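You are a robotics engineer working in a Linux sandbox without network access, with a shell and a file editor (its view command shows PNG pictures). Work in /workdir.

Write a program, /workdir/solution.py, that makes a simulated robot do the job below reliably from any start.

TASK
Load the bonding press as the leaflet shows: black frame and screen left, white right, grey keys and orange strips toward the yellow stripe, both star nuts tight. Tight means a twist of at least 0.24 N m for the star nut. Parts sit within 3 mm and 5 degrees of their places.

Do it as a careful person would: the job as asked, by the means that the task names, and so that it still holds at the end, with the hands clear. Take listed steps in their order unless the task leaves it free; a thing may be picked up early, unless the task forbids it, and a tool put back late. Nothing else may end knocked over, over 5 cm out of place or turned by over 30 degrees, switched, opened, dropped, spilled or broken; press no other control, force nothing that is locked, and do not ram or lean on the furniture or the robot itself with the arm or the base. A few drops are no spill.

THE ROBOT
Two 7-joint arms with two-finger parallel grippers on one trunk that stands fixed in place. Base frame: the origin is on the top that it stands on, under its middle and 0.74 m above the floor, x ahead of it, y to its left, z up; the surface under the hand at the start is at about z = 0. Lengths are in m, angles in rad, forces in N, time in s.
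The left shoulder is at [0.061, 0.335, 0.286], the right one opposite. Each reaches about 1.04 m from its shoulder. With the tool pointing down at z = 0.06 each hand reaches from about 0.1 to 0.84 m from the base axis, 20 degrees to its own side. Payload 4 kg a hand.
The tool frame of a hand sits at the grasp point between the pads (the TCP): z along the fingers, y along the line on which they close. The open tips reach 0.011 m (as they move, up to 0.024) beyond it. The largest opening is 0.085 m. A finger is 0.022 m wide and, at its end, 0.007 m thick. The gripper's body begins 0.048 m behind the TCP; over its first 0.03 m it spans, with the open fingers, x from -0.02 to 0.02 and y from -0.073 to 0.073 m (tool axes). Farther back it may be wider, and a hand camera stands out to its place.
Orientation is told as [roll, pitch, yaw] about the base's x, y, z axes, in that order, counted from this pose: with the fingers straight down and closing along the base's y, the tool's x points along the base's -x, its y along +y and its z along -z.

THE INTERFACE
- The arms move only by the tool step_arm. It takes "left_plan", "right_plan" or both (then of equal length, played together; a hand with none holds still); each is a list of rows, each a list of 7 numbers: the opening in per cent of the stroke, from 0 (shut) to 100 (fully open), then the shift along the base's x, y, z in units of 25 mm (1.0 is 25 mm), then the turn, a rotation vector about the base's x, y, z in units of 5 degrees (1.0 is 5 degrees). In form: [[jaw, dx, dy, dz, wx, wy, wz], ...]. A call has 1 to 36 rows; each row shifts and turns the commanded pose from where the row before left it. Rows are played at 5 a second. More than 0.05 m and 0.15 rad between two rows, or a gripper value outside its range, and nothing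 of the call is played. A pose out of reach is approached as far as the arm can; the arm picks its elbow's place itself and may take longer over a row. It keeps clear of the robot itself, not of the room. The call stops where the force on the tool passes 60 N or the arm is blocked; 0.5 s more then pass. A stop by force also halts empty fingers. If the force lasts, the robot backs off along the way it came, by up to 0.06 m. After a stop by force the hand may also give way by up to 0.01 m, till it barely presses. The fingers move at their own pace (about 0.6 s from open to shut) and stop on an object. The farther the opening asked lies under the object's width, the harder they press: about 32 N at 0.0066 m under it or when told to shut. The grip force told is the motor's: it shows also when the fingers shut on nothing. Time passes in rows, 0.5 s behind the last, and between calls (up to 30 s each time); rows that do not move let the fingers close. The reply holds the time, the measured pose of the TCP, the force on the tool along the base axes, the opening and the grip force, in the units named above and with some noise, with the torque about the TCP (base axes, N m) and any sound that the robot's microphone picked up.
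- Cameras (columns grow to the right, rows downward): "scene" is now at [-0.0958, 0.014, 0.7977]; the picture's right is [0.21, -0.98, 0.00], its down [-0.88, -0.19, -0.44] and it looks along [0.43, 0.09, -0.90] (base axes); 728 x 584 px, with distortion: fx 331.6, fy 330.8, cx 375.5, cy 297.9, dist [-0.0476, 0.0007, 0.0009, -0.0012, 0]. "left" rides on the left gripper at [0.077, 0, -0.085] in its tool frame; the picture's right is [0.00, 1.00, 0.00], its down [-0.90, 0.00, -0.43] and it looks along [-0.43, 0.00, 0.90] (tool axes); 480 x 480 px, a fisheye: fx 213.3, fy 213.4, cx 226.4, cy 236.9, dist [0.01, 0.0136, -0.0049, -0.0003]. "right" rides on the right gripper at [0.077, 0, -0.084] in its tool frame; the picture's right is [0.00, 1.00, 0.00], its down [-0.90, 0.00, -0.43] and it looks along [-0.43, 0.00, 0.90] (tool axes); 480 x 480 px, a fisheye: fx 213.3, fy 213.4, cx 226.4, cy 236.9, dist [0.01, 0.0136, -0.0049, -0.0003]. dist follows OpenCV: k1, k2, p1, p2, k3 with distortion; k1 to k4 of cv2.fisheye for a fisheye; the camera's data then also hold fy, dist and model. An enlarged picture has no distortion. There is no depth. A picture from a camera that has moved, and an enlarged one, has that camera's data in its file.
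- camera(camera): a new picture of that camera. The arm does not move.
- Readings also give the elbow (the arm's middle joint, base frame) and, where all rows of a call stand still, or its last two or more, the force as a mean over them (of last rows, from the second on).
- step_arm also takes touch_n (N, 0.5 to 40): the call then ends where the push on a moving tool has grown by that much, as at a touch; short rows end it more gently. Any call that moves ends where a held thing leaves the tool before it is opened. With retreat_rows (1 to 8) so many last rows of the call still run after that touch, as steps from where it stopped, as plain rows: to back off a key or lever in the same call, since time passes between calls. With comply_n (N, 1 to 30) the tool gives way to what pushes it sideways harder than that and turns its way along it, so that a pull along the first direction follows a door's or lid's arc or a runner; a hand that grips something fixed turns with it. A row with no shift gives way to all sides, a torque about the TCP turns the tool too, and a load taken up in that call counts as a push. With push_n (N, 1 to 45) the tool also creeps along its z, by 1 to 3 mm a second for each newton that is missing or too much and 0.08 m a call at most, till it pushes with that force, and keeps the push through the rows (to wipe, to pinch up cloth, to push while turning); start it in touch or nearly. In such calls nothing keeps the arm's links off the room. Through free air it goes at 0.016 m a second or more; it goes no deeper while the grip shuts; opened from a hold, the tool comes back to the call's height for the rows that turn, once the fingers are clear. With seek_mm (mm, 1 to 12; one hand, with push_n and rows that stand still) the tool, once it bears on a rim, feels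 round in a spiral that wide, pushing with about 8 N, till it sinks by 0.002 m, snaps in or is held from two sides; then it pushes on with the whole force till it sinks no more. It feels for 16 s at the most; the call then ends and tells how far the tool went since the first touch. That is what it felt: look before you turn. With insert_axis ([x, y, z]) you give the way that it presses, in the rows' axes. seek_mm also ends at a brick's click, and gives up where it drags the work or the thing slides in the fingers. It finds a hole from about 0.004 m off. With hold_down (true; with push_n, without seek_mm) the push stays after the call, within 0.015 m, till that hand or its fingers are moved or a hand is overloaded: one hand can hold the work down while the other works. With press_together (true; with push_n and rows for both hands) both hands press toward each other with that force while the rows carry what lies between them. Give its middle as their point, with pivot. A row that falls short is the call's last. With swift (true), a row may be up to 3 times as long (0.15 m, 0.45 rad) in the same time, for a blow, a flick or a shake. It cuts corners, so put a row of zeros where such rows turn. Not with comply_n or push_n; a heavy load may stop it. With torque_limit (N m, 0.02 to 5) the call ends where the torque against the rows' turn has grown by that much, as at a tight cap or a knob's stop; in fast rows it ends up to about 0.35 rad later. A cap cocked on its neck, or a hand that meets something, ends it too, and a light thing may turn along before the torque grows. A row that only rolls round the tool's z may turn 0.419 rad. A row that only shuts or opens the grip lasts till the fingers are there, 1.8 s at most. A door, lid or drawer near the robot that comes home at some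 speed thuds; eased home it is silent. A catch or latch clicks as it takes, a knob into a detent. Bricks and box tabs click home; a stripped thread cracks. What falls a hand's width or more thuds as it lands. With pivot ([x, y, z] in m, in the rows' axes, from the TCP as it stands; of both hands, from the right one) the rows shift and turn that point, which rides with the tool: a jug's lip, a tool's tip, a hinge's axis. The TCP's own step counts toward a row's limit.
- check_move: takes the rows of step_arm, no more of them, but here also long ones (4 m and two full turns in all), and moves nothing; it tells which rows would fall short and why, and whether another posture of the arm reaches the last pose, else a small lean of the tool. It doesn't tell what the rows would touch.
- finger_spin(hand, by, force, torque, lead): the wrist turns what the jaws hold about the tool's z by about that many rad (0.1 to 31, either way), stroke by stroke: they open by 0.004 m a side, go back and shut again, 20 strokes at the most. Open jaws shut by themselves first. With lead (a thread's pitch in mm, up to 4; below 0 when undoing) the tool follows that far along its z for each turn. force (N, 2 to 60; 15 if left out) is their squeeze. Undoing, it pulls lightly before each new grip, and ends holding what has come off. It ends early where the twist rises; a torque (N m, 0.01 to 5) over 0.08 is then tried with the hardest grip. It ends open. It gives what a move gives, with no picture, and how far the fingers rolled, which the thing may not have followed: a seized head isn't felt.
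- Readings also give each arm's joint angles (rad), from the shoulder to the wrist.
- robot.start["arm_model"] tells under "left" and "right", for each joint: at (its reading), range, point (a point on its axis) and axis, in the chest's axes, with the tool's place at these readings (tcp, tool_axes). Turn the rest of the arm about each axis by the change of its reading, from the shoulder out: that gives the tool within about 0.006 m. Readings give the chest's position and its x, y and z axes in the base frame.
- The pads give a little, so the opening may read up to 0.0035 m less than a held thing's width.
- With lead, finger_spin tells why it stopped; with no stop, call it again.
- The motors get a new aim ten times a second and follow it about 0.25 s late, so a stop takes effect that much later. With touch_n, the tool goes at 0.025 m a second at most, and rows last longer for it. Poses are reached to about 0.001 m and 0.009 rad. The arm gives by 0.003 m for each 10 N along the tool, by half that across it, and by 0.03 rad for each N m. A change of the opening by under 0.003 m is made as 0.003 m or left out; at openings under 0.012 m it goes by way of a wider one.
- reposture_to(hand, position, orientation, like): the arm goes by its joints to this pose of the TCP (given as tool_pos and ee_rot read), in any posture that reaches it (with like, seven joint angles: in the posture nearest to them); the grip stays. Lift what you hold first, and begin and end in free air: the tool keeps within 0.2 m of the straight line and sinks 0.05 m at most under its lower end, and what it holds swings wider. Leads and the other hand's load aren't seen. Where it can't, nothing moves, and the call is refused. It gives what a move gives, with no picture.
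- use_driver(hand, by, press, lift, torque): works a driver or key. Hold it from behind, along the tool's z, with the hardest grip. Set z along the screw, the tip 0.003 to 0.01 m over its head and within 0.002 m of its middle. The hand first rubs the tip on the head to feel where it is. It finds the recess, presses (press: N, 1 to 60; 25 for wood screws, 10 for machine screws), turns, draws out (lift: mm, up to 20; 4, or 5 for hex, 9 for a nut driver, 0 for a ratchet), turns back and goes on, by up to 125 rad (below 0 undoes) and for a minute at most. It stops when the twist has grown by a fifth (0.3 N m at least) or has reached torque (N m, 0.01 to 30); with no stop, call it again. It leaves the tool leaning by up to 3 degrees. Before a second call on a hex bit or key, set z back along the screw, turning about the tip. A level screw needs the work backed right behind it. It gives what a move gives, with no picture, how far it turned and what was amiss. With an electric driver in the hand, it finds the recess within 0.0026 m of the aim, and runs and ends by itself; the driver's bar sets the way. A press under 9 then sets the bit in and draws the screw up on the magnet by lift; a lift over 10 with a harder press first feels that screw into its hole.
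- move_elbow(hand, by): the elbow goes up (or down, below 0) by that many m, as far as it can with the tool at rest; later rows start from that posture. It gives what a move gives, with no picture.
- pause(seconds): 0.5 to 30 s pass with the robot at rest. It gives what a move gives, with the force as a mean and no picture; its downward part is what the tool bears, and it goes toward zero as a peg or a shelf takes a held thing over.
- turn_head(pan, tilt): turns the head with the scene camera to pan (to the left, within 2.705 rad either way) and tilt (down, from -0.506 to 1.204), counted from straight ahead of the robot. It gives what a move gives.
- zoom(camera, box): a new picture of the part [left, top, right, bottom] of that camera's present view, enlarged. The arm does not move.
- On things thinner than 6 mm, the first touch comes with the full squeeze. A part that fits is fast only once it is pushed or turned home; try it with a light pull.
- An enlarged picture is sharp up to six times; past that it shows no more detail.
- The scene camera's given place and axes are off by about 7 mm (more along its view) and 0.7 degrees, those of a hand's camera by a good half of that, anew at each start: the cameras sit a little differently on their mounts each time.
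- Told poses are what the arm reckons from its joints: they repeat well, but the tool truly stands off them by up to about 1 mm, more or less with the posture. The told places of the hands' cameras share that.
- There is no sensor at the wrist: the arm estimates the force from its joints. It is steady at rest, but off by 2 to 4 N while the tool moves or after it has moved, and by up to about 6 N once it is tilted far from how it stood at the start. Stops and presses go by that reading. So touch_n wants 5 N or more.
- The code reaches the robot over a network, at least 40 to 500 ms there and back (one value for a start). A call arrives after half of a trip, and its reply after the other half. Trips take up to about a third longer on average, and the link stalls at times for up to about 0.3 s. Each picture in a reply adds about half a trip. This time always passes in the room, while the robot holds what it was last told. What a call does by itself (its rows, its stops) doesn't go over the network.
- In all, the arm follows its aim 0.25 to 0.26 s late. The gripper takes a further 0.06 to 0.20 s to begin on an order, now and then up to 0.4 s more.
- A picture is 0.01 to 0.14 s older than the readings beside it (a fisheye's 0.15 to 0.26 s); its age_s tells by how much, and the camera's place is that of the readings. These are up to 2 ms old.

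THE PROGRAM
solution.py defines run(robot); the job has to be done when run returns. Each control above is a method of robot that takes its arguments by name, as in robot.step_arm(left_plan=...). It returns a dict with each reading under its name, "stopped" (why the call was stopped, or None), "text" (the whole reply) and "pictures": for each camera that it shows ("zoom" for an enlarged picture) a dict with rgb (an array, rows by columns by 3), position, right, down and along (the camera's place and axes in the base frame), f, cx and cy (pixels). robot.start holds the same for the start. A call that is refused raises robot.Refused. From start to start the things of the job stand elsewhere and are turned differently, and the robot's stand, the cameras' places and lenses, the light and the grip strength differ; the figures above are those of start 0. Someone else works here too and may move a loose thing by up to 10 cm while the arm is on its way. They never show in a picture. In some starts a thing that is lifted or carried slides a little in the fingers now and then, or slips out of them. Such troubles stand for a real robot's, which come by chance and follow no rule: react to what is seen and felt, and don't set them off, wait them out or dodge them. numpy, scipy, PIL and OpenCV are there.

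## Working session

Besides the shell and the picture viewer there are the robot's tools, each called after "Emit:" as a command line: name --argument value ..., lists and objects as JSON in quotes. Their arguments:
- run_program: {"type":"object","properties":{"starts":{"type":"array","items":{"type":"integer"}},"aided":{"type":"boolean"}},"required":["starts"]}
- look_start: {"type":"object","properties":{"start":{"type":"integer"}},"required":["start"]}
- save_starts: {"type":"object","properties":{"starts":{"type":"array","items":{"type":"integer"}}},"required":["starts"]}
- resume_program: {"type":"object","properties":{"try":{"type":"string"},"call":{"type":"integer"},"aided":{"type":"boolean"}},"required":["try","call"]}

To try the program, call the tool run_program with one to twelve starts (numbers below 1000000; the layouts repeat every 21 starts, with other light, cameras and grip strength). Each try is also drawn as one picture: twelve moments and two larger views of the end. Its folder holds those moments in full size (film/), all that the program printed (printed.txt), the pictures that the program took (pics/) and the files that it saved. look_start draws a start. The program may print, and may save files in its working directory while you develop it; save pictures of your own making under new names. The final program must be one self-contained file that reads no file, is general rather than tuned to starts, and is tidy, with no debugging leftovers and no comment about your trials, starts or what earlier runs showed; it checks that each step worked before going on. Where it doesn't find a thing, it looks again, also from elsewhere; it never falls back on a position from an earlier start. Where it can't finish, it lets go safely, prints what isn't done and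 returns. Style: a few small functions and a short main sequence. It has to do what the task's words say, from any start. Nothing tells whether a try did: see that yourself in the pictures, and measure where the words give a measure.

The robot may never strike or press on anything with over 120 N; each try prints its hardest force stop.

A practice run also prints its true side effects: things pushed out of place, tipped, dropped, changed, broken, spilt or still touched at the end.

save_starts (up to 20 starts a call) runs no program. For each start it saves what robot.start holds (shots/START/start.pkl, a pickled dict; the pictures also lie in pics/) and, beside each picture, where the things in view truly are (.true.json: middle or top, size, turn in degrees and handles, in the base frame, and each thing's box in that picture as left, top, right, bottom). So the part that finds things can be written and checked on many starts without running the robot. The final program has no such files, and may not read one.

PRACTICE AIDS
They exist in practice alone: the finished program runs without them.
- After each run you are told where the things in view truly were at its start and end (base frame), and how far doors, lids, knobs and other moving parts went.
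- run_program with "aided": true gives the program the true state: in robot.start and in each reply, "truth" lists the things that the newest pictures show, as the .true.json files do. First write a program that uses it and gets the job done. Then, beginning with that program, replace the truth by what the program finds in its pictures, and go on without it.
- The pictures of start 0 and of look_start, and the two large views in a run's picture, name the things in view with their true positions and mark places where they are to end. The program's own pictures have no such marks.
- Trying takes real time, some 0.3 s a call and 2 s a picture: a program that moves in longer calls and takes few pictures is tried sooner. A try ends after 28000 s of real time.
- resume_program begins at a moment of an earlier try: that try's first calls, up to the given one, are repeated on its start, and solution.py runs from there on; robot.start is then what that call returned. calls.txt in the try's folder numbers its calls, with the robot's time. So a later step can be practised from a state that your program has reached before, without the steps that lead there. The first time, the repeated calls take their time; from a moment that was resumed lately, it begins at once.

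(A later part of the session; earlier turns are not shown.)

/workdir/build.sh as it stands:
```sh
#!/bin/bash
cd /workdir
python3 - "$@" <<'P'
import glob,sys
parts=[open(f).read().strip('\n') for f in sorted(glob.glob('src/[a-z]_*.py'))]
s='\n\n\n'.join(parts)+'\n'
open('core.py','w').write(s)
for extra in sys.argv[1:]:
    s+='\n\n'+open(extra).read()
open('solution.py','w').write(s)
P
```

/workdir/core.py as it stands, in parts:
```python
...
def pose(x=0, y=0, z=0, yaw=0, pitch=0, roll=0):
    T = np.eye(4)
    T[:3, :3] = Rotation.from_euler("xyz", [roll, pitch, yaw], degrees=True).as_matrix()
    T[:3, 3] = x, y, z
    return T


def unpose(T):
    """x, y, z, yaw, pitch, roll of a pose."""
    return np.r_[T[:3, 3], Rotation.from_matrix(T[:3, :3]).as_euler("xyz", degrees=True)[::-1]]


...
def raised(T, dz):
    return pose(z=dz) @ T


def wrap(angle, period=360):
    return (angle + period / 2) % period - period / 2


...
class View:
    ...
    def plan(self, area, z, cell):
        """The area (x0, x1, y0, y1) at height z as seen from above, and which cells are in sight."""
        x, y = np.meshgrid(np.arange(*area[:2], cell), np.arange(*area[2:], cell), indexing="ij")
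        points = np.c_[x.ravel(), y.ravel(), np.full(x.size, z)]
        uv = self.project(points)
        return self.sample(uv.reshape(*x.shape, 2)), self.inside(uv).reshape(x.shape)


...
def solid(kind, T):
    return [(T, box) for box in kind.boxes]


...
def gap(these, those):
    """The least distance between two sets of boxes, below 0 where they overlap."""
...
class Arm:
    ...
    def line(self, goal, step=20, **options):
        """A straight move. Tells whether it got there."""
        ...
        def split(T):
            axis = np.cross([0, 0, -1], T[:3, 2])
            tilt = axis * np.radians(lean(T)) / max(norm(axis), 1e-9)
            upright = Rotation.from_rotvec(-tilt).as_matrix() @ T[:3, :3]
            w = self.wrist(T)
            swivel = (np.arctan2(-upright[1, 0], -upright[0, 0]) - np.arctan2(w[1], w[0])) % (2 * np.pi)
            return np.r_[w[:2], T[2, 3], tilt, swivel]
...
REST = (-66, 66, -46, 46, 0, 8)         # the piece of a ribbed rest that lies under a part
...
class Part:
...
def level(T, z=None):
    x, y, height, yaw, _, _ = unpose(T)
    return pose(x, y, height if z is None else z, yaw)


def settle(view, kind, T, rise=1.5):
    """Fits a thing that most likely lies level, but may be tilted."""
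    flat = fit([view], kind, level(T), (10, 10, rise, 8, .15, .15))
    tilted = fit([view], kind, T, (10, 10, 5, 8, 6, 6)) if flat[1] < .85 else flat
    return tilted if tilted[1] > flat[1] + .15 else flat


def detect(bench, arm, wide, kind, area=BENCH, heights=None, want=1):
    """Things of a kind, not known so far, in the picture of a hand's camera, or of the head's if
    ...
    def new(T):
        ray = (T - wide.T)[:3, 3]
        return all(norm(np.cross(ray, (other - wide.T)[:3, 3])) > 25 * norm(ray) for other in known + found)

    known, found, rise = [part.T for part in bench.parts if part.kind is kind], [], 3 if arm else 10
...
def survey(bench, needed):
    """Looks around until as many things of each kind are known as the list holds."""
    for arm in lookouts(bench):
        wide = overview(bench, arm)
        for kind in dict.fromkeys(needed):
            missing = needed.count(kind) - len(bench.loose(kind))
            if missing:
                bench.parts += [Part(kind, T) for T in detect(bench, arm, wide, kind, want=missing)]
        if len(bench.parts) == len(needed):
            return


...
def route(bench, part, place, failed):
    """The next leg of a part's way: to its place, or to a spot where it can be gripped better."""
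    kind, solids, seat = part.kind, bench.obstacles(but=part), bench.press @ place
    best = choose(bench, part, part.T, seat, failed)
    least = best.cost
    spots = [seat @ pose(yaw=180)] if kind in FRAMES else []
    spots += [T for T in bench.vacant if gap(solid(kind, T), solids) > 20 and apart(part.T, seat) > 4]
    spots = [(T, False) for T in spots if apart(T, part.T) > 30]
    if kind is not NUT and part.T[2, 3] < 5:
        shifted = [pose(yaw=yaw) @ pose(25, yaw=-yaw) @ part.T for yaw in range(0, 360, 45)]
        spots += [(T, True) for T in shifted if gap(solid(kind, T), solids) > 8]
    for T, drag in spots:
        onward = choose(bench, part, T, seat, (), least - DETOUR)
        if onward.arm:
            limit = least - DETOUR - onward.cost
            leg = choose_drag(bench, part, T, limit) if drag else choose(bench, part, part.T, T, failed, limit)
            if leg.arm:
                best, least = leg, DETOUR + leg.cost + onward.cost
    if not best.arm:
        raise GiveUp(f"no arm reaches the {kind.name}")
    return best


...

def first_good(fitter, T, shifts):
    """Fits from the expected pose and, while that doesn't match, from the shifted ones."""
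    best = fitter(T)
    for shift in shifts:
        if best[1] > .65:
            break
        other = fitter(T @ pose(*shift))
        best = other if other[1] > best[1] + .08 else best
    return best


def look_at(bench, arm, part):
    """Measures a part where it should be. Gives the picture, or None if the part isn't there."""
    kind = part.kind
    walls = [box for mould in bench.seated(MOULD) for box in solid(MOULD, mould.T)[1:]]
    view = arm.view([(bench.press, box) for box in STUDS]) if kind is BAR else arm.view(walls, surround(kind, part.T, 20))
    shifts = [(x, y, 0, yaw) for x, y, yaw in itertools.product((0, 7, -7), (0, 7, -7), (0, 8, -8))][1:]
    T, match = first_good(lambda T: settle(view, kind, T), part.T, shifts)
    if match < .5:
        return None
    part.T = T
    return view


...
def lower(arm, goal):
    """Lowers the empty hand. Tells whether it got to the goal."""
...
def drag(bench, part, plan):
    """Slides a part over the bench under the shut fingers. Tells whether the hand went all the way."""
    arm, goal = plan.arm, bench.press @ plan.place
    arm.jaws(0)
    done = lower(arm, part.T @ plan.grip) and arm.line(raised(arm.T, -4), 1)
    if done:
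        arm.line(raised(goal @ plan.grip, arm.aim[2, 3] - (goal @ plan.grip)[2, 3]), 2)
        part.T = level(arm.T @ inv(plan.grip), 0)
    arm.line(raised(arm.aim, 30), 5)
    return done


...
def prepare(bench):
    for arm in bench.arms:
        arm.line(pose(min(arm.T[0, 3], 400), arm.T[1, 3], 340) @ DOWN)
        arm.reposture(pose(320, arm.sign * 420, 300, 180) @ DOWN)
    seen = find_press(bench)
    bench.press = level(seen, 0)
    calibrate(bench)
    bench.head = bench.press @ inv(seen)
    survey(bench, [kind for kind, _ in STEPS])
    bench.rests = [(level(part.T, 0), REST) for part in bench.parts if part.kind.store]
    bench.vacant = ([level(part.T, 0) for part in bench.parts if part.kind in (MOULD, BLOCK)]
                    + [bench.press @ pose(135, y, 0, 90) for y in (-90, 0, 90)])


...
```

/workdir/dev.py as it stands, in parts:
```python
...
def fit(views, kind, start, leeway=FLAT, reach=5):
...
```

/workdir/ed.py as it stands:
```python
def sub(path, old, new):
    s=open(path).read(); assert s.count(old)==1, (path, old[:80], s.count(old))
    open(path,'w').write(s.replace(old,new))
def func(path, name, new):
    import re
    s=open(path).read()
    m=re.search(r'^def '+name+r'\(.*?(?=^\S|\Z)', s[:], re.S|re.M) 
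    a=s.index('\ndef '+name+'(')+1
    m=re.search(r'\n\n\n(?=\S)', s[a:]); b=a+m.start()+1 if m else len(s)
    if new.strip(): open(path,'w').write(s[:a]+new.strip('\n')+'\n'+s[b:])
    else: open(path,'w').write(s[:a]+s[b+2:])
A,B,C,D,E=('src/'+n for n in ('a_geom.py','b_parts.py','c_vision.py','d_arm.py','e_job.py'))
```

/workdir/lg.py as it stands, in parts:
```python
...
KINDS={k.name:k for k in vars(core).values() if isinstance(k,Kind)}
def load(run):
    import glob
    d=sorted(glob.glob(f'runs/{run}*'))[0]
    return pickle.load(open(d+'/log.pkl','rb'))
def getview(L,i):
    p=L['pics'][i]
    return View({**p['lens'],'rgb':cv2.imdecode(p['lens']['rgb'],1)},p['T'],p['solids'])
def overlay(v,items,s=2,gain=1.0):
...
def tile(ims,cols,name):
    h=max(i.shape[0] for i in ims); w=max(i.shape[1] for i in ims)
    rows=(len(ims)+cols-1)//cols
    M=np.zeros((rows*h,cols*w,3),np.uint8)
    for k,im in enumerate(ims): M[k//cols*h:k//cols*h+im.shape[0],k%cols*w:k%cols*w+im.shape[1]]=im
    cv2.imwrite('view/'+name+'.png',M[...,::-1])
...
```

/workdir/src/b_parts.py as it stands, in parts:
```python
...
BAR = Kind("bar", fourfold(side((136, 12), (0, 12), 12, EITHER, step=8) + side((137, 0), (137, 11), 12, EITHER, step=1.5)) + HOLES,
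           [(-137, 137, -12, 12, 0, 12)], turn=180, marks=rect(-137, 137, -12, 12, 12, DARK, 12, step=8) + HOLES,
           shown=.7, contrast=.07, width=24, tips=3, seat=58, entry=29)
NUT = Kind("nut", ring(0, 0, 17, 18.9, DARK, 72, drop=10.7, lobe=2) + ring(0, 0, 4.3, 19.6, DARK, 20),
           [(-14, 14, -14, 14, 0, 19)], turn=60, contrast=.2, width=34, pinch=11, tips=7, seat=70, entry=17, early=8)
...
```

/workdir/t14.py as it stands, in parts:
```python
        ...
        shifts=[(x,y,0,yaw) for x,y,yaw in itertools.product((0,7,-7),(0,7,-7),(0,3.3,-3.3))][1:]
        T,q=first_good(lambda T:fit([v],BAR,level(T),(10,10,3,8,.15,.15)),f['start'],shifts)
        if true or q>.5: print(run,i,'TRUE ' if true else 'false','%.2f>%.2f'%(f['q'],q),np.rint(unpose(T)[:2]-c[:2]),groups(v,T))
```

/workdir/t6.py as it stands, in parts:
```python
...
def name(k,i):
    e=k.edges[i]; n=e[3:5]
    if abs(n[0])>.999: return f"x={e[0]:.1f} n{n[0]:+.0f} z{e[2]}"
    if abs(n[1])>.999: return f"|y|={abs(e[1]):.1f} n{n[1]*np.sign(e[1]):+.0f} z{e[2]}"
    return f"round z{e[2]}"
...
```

```bash
cd /workdir && cat > e1.py <<'E'
from ed import *
func(E,'first_good','')
sub(E,'''def settle(view, kind, T, rise=1.5):
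    """Fits a thing that most likely lies level, but may be tilted."""
    flat = fit([view], kind, level(T), (10, 10, rise, 8, .15, .15))
    tilted = fit([view], kind, T, (10, 10, 5, 8, 6, 6)) if flat[1] < .85 else flat
    return tilted if tilted[1] > flat[1] + .15 else flat
''','''def first_good(fitter, T, shifts):
    """Fits from the expected pose and, while that doesn't match well, from the shifted ones."""
    best = fitter(T)
    for shift in shifts:
        if best[1] > .72:
            break
        other = fitter(T @ pose(*shift))
        best = other if other[1] > best[1] + .08 else best
    return best


def settle(view, kind, T, rise=1.5):
    """Fits a thing that lies near T, most likely level."""
    def fitter(T):
        flat = fit([view], kind, level(T), (10, 10, rise, 8, .15, .15))
        tilted = fit([view], kind, T, (10, 10, 5, 8, 6, 6)) if flat[1] < .85 else flat
        return tilted if tilted[1] > flat[1] + .15 else flat

    turn = np.degrees(8 / kind.hull[:, 0].max())
    shifts = [(x, y, 0, yaw) for x, y, yaw in itertools.product((0, 7, -7), (0, 7, -7), (0, turn, -turn))]
    return first_good(fitter, T, shifts[1:])
''')
sub(E,'''    shifts = [(x, y, 0, yaw) for x, y, yaw in itertools.product((0, 7, -7), (0, 7, -7), (0, 8, -8))][1:]
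    T, match = first_good(lambda T: settle(view, kind, T), part.T, shifts)
''','''    T, match = settle(view, kind, part.T)
''')
sub(E,'''    done = lower(arm, part.T @ plan.grip) and arm.line(raised(arm.T, -4), 1)
    if done:
''','''    done = lower(arm, part.T @ plan.grip)
    if done:
        arm.line(raised(arm.T, -4), 1)
''')
sub(E,'''        return all(norm(np.cross(ray, (other - wide.T)[:3, 3])) > 25 * norm(ray) for other in known + found)
''','''        return (all(norm(np.cross(ray, (other - wide.T)[:3, 3])) > 25 * norm(ray) for other in known + found)
                and (kind.store or not bench.rests or gap(solid(kind, T), bench.rests) > -4))
''')
sub(E,'''                bench.parts += [Part(kind, T) for T in detect(bench, arm, wide, kind, want=missing)]
''','''                bench.parts += [Part(kind, T) for T in detect(bench, arm, wide, kind, want=missing)]
                bench.rests = [(level(part.T, 0), REST) for part in bench.parts if part.kind.store]
''')
sub(E,'''    bench.rests = [(level(part.T, 0), REST) for part in bench.parts if part.kind.store]
    bench.vacant''','''    bench.vacant''')
E
python3 e1.py && ./build.sh dev.py && cat > t15.py <<'E'
import sys,glob,json,re,time,collections
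from lg import *
def truth(start):
    d=[]
    for f in glob.glob(f'shots/{start%21}/**/*.true.json',recursive=True):
        j=json.load(open(f))
        d+=[t for t in (j if isinstance(j,list) else j.get('things',j)) if isinstance(t,dict)]
    return d
R=collections.defaultdict(list)
for run in sys.argv[1:]:
    L=load(run); seen={}; tr=truth(int(run.split('start')[1]))
    for f in L['fits']:
        if 'detect' in f['who'] and ('settle' in f['who'] or 'fitter' in f['who']) and 'search' not in f['who'] and f['kind']!='press' and f['call']<200: seen.setdefault(f['v'][0],f)
    for i,f in list(seen.items())[:45]:
        k=KINDS[f['kind']]; v=getview(L,i)
        T,q=settle(v,k,f['start'],f['leeway'][2])
        c=[t for t in tr if all(w in t['name'] for w in k.name.split()) and 'rest' not in t['name']]
        t=min(c,key=lambda t:norm(np.array(t['centre'][:2])*1000-T[:2,3]))
        d=norm(np.array(t['centre'][:2])*1000-T[:2,3]); a=abs(wrap(unpose(T)[3]-t['yaw']-(90 if k is not BAR else 0),k.turn))
        ok=d<9 and (a<4 or k is NUT)
        R[k.name,ok].append((q,f"{q:.2f}({run[1:3]}.{run.split('start')[1]}#{i}"+(f" d{d:.0f} a{a:.0f})" if not ok and d<40 else ")")))
for k in sorted(R): print(k,len(R[k]),' '.join(s for _,s in sorted(R[k],reverse=not k[1])[:7]))
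E
time python3 t15.py 019_start5 019_start6 019_start1 019_start7 019_start8 019_start9 018_start2 018_start4 017_start2 017_start3 018_start1
```

```text
('bar', np.False_) 74 0.61(19.6#40) 0.61(19.5#56) 0.61(18.2#31) 0.60(19.6#59) 0.60(19.6#39) 0.57(19.6#51) 0.56(19.5#41)
('bar', np.True_) 14 0.52(19.1#19) 0.56(18.4#32) 0.65(19.8#31) 0.67(19.7#34) 0.69(18.2#32) 0.73(17.2#55) 0.85(19.9#32)
('black frame', np.True_) 11 1.00(17.2#34) 1.00(17.3#34) 1.00(18.1#11) 1.00(18.2#10) 1.00(18.4#10) 1.00(19.1#11) 1.00(19.5#10)
('black screen', np.True_) 11 0.84(18.2#12) 0.85(17.2#36) 0.89(19.9#13) 0.90(19.5#12) 0.90(17.3#36) 0.91(19.1#13) 0.92(18.1#13)
('block', np.False_) 41 0.98(18.1#17 d11 a1) 0.97(19.1#17 d12 a2) 0.96(19.5#18 d12 a1) 0.87(19.6#16 d14 a3) 0.82(19.1#18 d11 a3) 0.81(18.1#18 d10 a3) 0.78(17.3#40 d11 a1)
('block', np.True_) 14 0.84(17.2#53) 0.84(18.2#29) 0.84(19.5#35) 0.84(19.7#33) 0.84(19.9#30) 0.92(18.4#30) 0.96(19.7#32)
('mould', np.False_) 5 0.37(17.3#49) 0.33(19.5#33) 0.32(19.6#27) 0.25(19.5#32) 0.19(19.9#10)
('mould', np.True_) 26 0.71(17.3#53) 0.74(19.9#35) 0.75(19.5#40) 0.75(19.8#9) 0.76(18.1#9) 0.78(19.5#9) 0.78(19.1#9)
('nut', np.False_) 28 0.57(18.1#23) 0.49(19.5#28) 0.48(17.3#44) 0.48(19.1#23) 0.47(19.6#24) 0.47(19.5#27) 0.46(19.1#25)
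('nut', np.True_) 23 0.80(18.4#33) 0.81(19.7#35) 0.84(19.8#32) 0.87(18.1#31) 0.88(17.3#46) 0.88(19.7#24) 0.88(19.6#31)
('pad', np.False_) 12 1.00(19.6#15 d10 a0) 1.00(17.3#38 d11 a2) 0.97(19.1#15 d9 a1) 0.75(19.1#16 d10 a8) 0.75(18.1#16 d9 a6) 0.51(19.5#16) 0.44(19.5#15)
('pad', np.True_) 17 0.83(19.5#34) 0.90(19.5#14) 0.96(19.6#14) 0.96(18.1#15) 0.96(17.3#39) 0.98(19.8#28) 0.98(17.2#52)
('white frame', np.True_) 11 0.93(19.6#11) 0.94(19.1#12) 0.95(17.3#35) 0.96(18.1#12) 0.97(17.2#35) 0.97(18.4#11) 0.98(18.2#11)
('white screen', np.True_) 11 1.00(17.2#37) 1.00(17.3#37) 1.00(18.1#14) 1.00(18.2#13) 1.00(18.4#13) 1.00(19.1#14) 1.00(19.5#13)
real	2m12.757s
user	2m12.326s
sys	0m0.143s
```

```bash
cd /workdir && python3 - <<'E'
from lg import *
ims=[]
for run,idx in (('018_start2',(31,32)),('019_start6',(51,)),('019_start1',(19,)),('018_start4',(32,)),('019_start8',(31,)),('019_start7',(34,)),('017_start2',(55,))):
    L=load(run)
    for i in idx:
        v=getview(L,i); f=[f for f in L['fits'] if f['v']==[i]][0]
        T,q=settle(v,BAR,f['start'],f['leeway'][2])
        im=overlay(v,[(BAR,T)],1.0,1.5)
        im=cv2.resize(im,(500,int(500*im.shape[0]/im.shape[1])))
        cv2.putText(im,f"{run} #{i} {q:.2f} {np.rint(unpose(T))}",(5,16),0,.45,(255,255,0),1); ims.append(im)
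tile(ims,4,'a')
E
```

```text
(no output)
```

View /workdir/view/a.png

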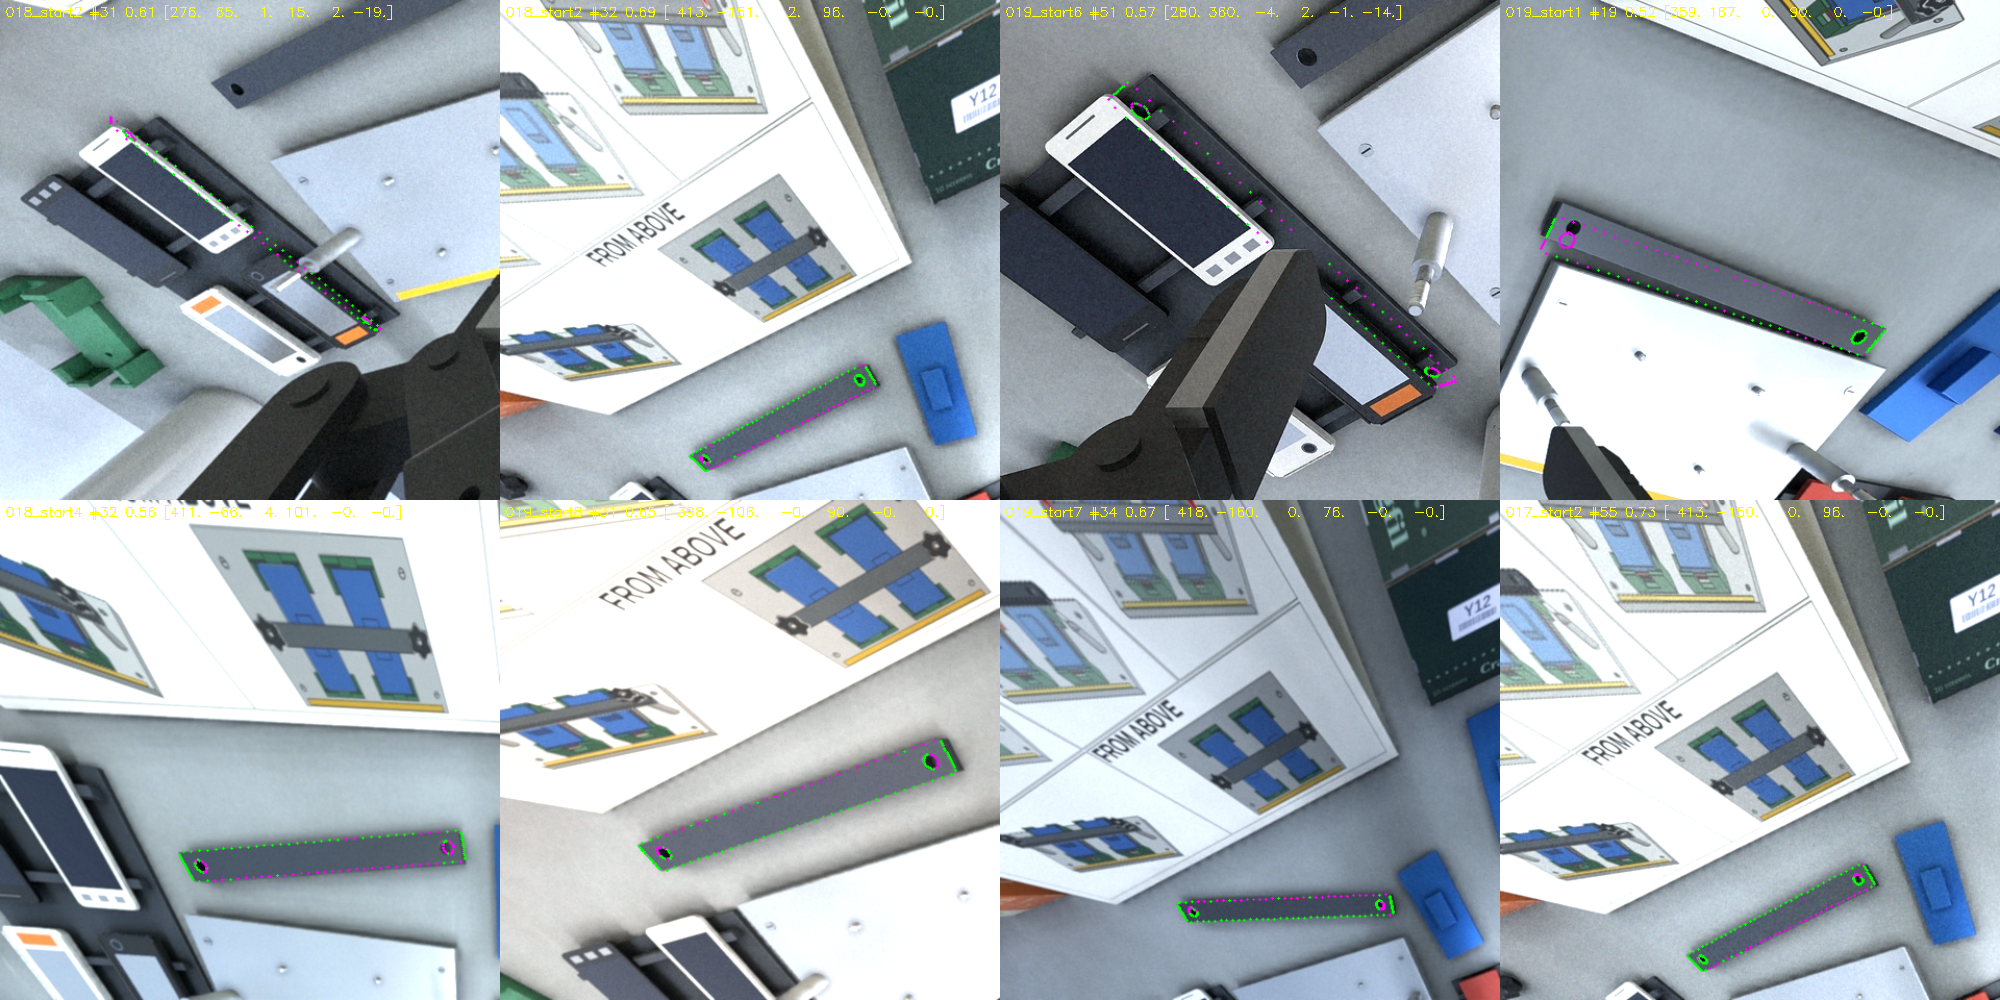

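```bash
cd /workdir && awk '/== black screen/,/== white screen/' runs/019_start8/printed.txt | cut -c1-210
```

```text
== black screen 1 at call [379.9, 279]
 [279] route <black screen [286.76 149.66  14.06 179.04   0.01   0.  ]> -> <left cost 3 grip [ 0.    0.   19.06  0.   -0.    0.  ] to [-0.93 51.88 29.   -0.17]>
 [285] look_at <black screen [286.82 149.47  14.17 179.04  -0.    -0.  ]> -> view q=0.85/1 #79 truth [286 150  16] 89.0 t0
 [288] look_at <black screen [286.56 149.7   14.44 179.04   0.01  -0.  ]> -> view q=0.90/1 #80 truth [286 150  16] 89.0 t0
 [288] approach -> there
      jaws 51: width 55.0 squeeze 16.0 z 33.0 F [-0.1, 1.4, -0.3] tq before -0.06
 [291] grasp -> True
   STOP [404.0, 293] step_arm stopped in row 16 (left hand): the held thing left the tool; the commanded pose is now the measured one
 [293] set_in -> False
      jaws 63: width 62.4 squeeze 0.0 z 118.8 F [0.2, 1.4, -0.5] tq before 0.05
 [301] detect left black screen -> [[277.64  38.47  17.63 131.88   0.    -0.01]] q=0.85/26 #82
 [301] search black screen -> <black screen [277.64  38.47  17.63 131.88   0.    -0.01]>
 [301] route <black screen [277.64  38.47  17.63 131.88   0.    -0.01]> -> <left cost 4 grip [ 0.    0.   19.06  0.   -0.    0.  ] to [-0.93 51.88 29.   -0.17]>
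 [305] look_at <black screen [278.01  38.12  17.77 131.76   0.02   0.01]> -> view q=0.87/2 #83 truth [278  39  19] 42.0 t0
 [308] look_at <black screen [277.51  38.39  17.9  131.84   0.04  -0.  ]> -> view q=0.86/1 #84 truth [278  39  19] 42.0 t0
 [308] approach -> there
      jaws 51: width 55.0 squeeze 16.4 z 37.5 F [-1.1, 2.2, -1.1] tq before 0.06
 [311] grasp -> True
   STOP [435.2, 314] reposture_to stopped (left hand): the held thing left the tool; the commanded pose is now the measured one
 [315] set_in -> False
      jaws 63: width 63.4 squeeze 0.0 z 85.5 F [-1.0, 1.4, -0.2] tq before -0.16
 [358] detect None black screen -> [[ 258.73 -104.08   32.94   -0.16   -0.95  -13.08]] q=0.84/31 #103
 [358] search black screen -> <black screen [ 258.73 -104.08   32.94   -0.16   -0.95  -13.08]>
 [358] route <black screen [ 258.73 -104.08   32.94   -0.16   -0.95  -13.08]> -> <left cost 40 grip [-18.     0.    19.06 180.    -0.     0.  ] to [-0.93 51.88 29.   -0.17]>
 [362] look_at <black screen [ 257.59 -103.48   36.9    -0.57   -0.55  -14.17]> -> view q=0.81/2 #104 truth [ 257 -103   38] -90.0 t15
 [365] look_at <black screen [ 257.65 -103.76   39.56   -0.57   -3.07  -13.15]> -> view q=0.68/2 #105 truth [ 257 -103   38] -90.0 t15
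 [365] approach -> there
      jaws 51: width 49.3 squeeze 5.5 z 60.0 F [-1.3, 0.9, 6.1] tq before 0.19
      jaws 65: width 64.6 squeeze 0.0 z 60.9 F [-0.7, 0.7, -0.8] tq before 0.08
 [369] grasp -> False
 [369] route <black screen [ 257.65 -103.76   39.56   -0.57   -3.07  -13.15]> -> <right cost 10 grip [-18.     0.    19.06 180.    -0.     0.  ] to [-0.93 51.88 29.   -0.17]>
 [375] look_at <black screen [ 257.65 -103.76   39.56   -0.57   -3.07  -13.15]> -> None q=0.53/54 #106 truth [258 -99  31] -90.0 t0
 [375] approach -> gone
 [381] detect right black screen -> [[258.14 -98.29  29.94  -0.22   0.     0.  ]] q=0.79/27 #108
 [381] search black screen -> <black screen [258.14 -98.29  29.94  -0.22   0.     0.  ]>
 [381] route <black screen [258.14 -98.29  29.94  -0.22   0.     0.  ]> -> <right cost 4 grip [ 0.    0.   19.06  0.   -0.    0.  ] to [-0.93 51.88 29.   -0.17]>
 [386] look_at <black screen [257.13 -98.64  29.58  -0.15   0.03   0.  ]> -> view q=0.81/2 #109 truth [258 -99  31] -90.0 t0
 [389] look_at <black screen [257.   -98.76  29.53  -0.22   0.04   0.  ]> -> view q=0.83/2 #110 truth [258 -99  31] -90.0 t0
 [389] approach -> there
 [391] look_at <black screen [257.06 -98.79  29.63  -0.13   0.03  -0.01]> -> view q=0.80/2 #111 truth [258 -99  31] -90.0 t0
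 [393] sight -> [ 257.44 -150.31   -0.05    0.05   -0.02    0.02] q=0.84/1 #111
 [393] inspect -> seated truth [258 -99  31] -90.0 t0 lies [ 0.61 -0.34  0.66 -0.01  0.05 -0.03]
      jaws 0: width 0.0 squeeze 34.4 z 61.5 F [1.5, -0.5, -0.1] tq before 0.1
 [401] look_at <black screen [257.66 -98.36  29.77   0.04   0.02   0.  ]> -> view q=0.80/2 #113 truth [258 -99  31] -90.0 t0
 [403] sight -> [ 258.02 -149.8    -0.07    0.05   -0.03    0.02] q=0.89/1 #113
 [403] inspect -> seated truth [258 -99  31] -90.0 t0 lies [ 0.64 -0.43  0.82  0.15  0.04 -0.02]
== white screen -1 at call [556.5, 403]
```

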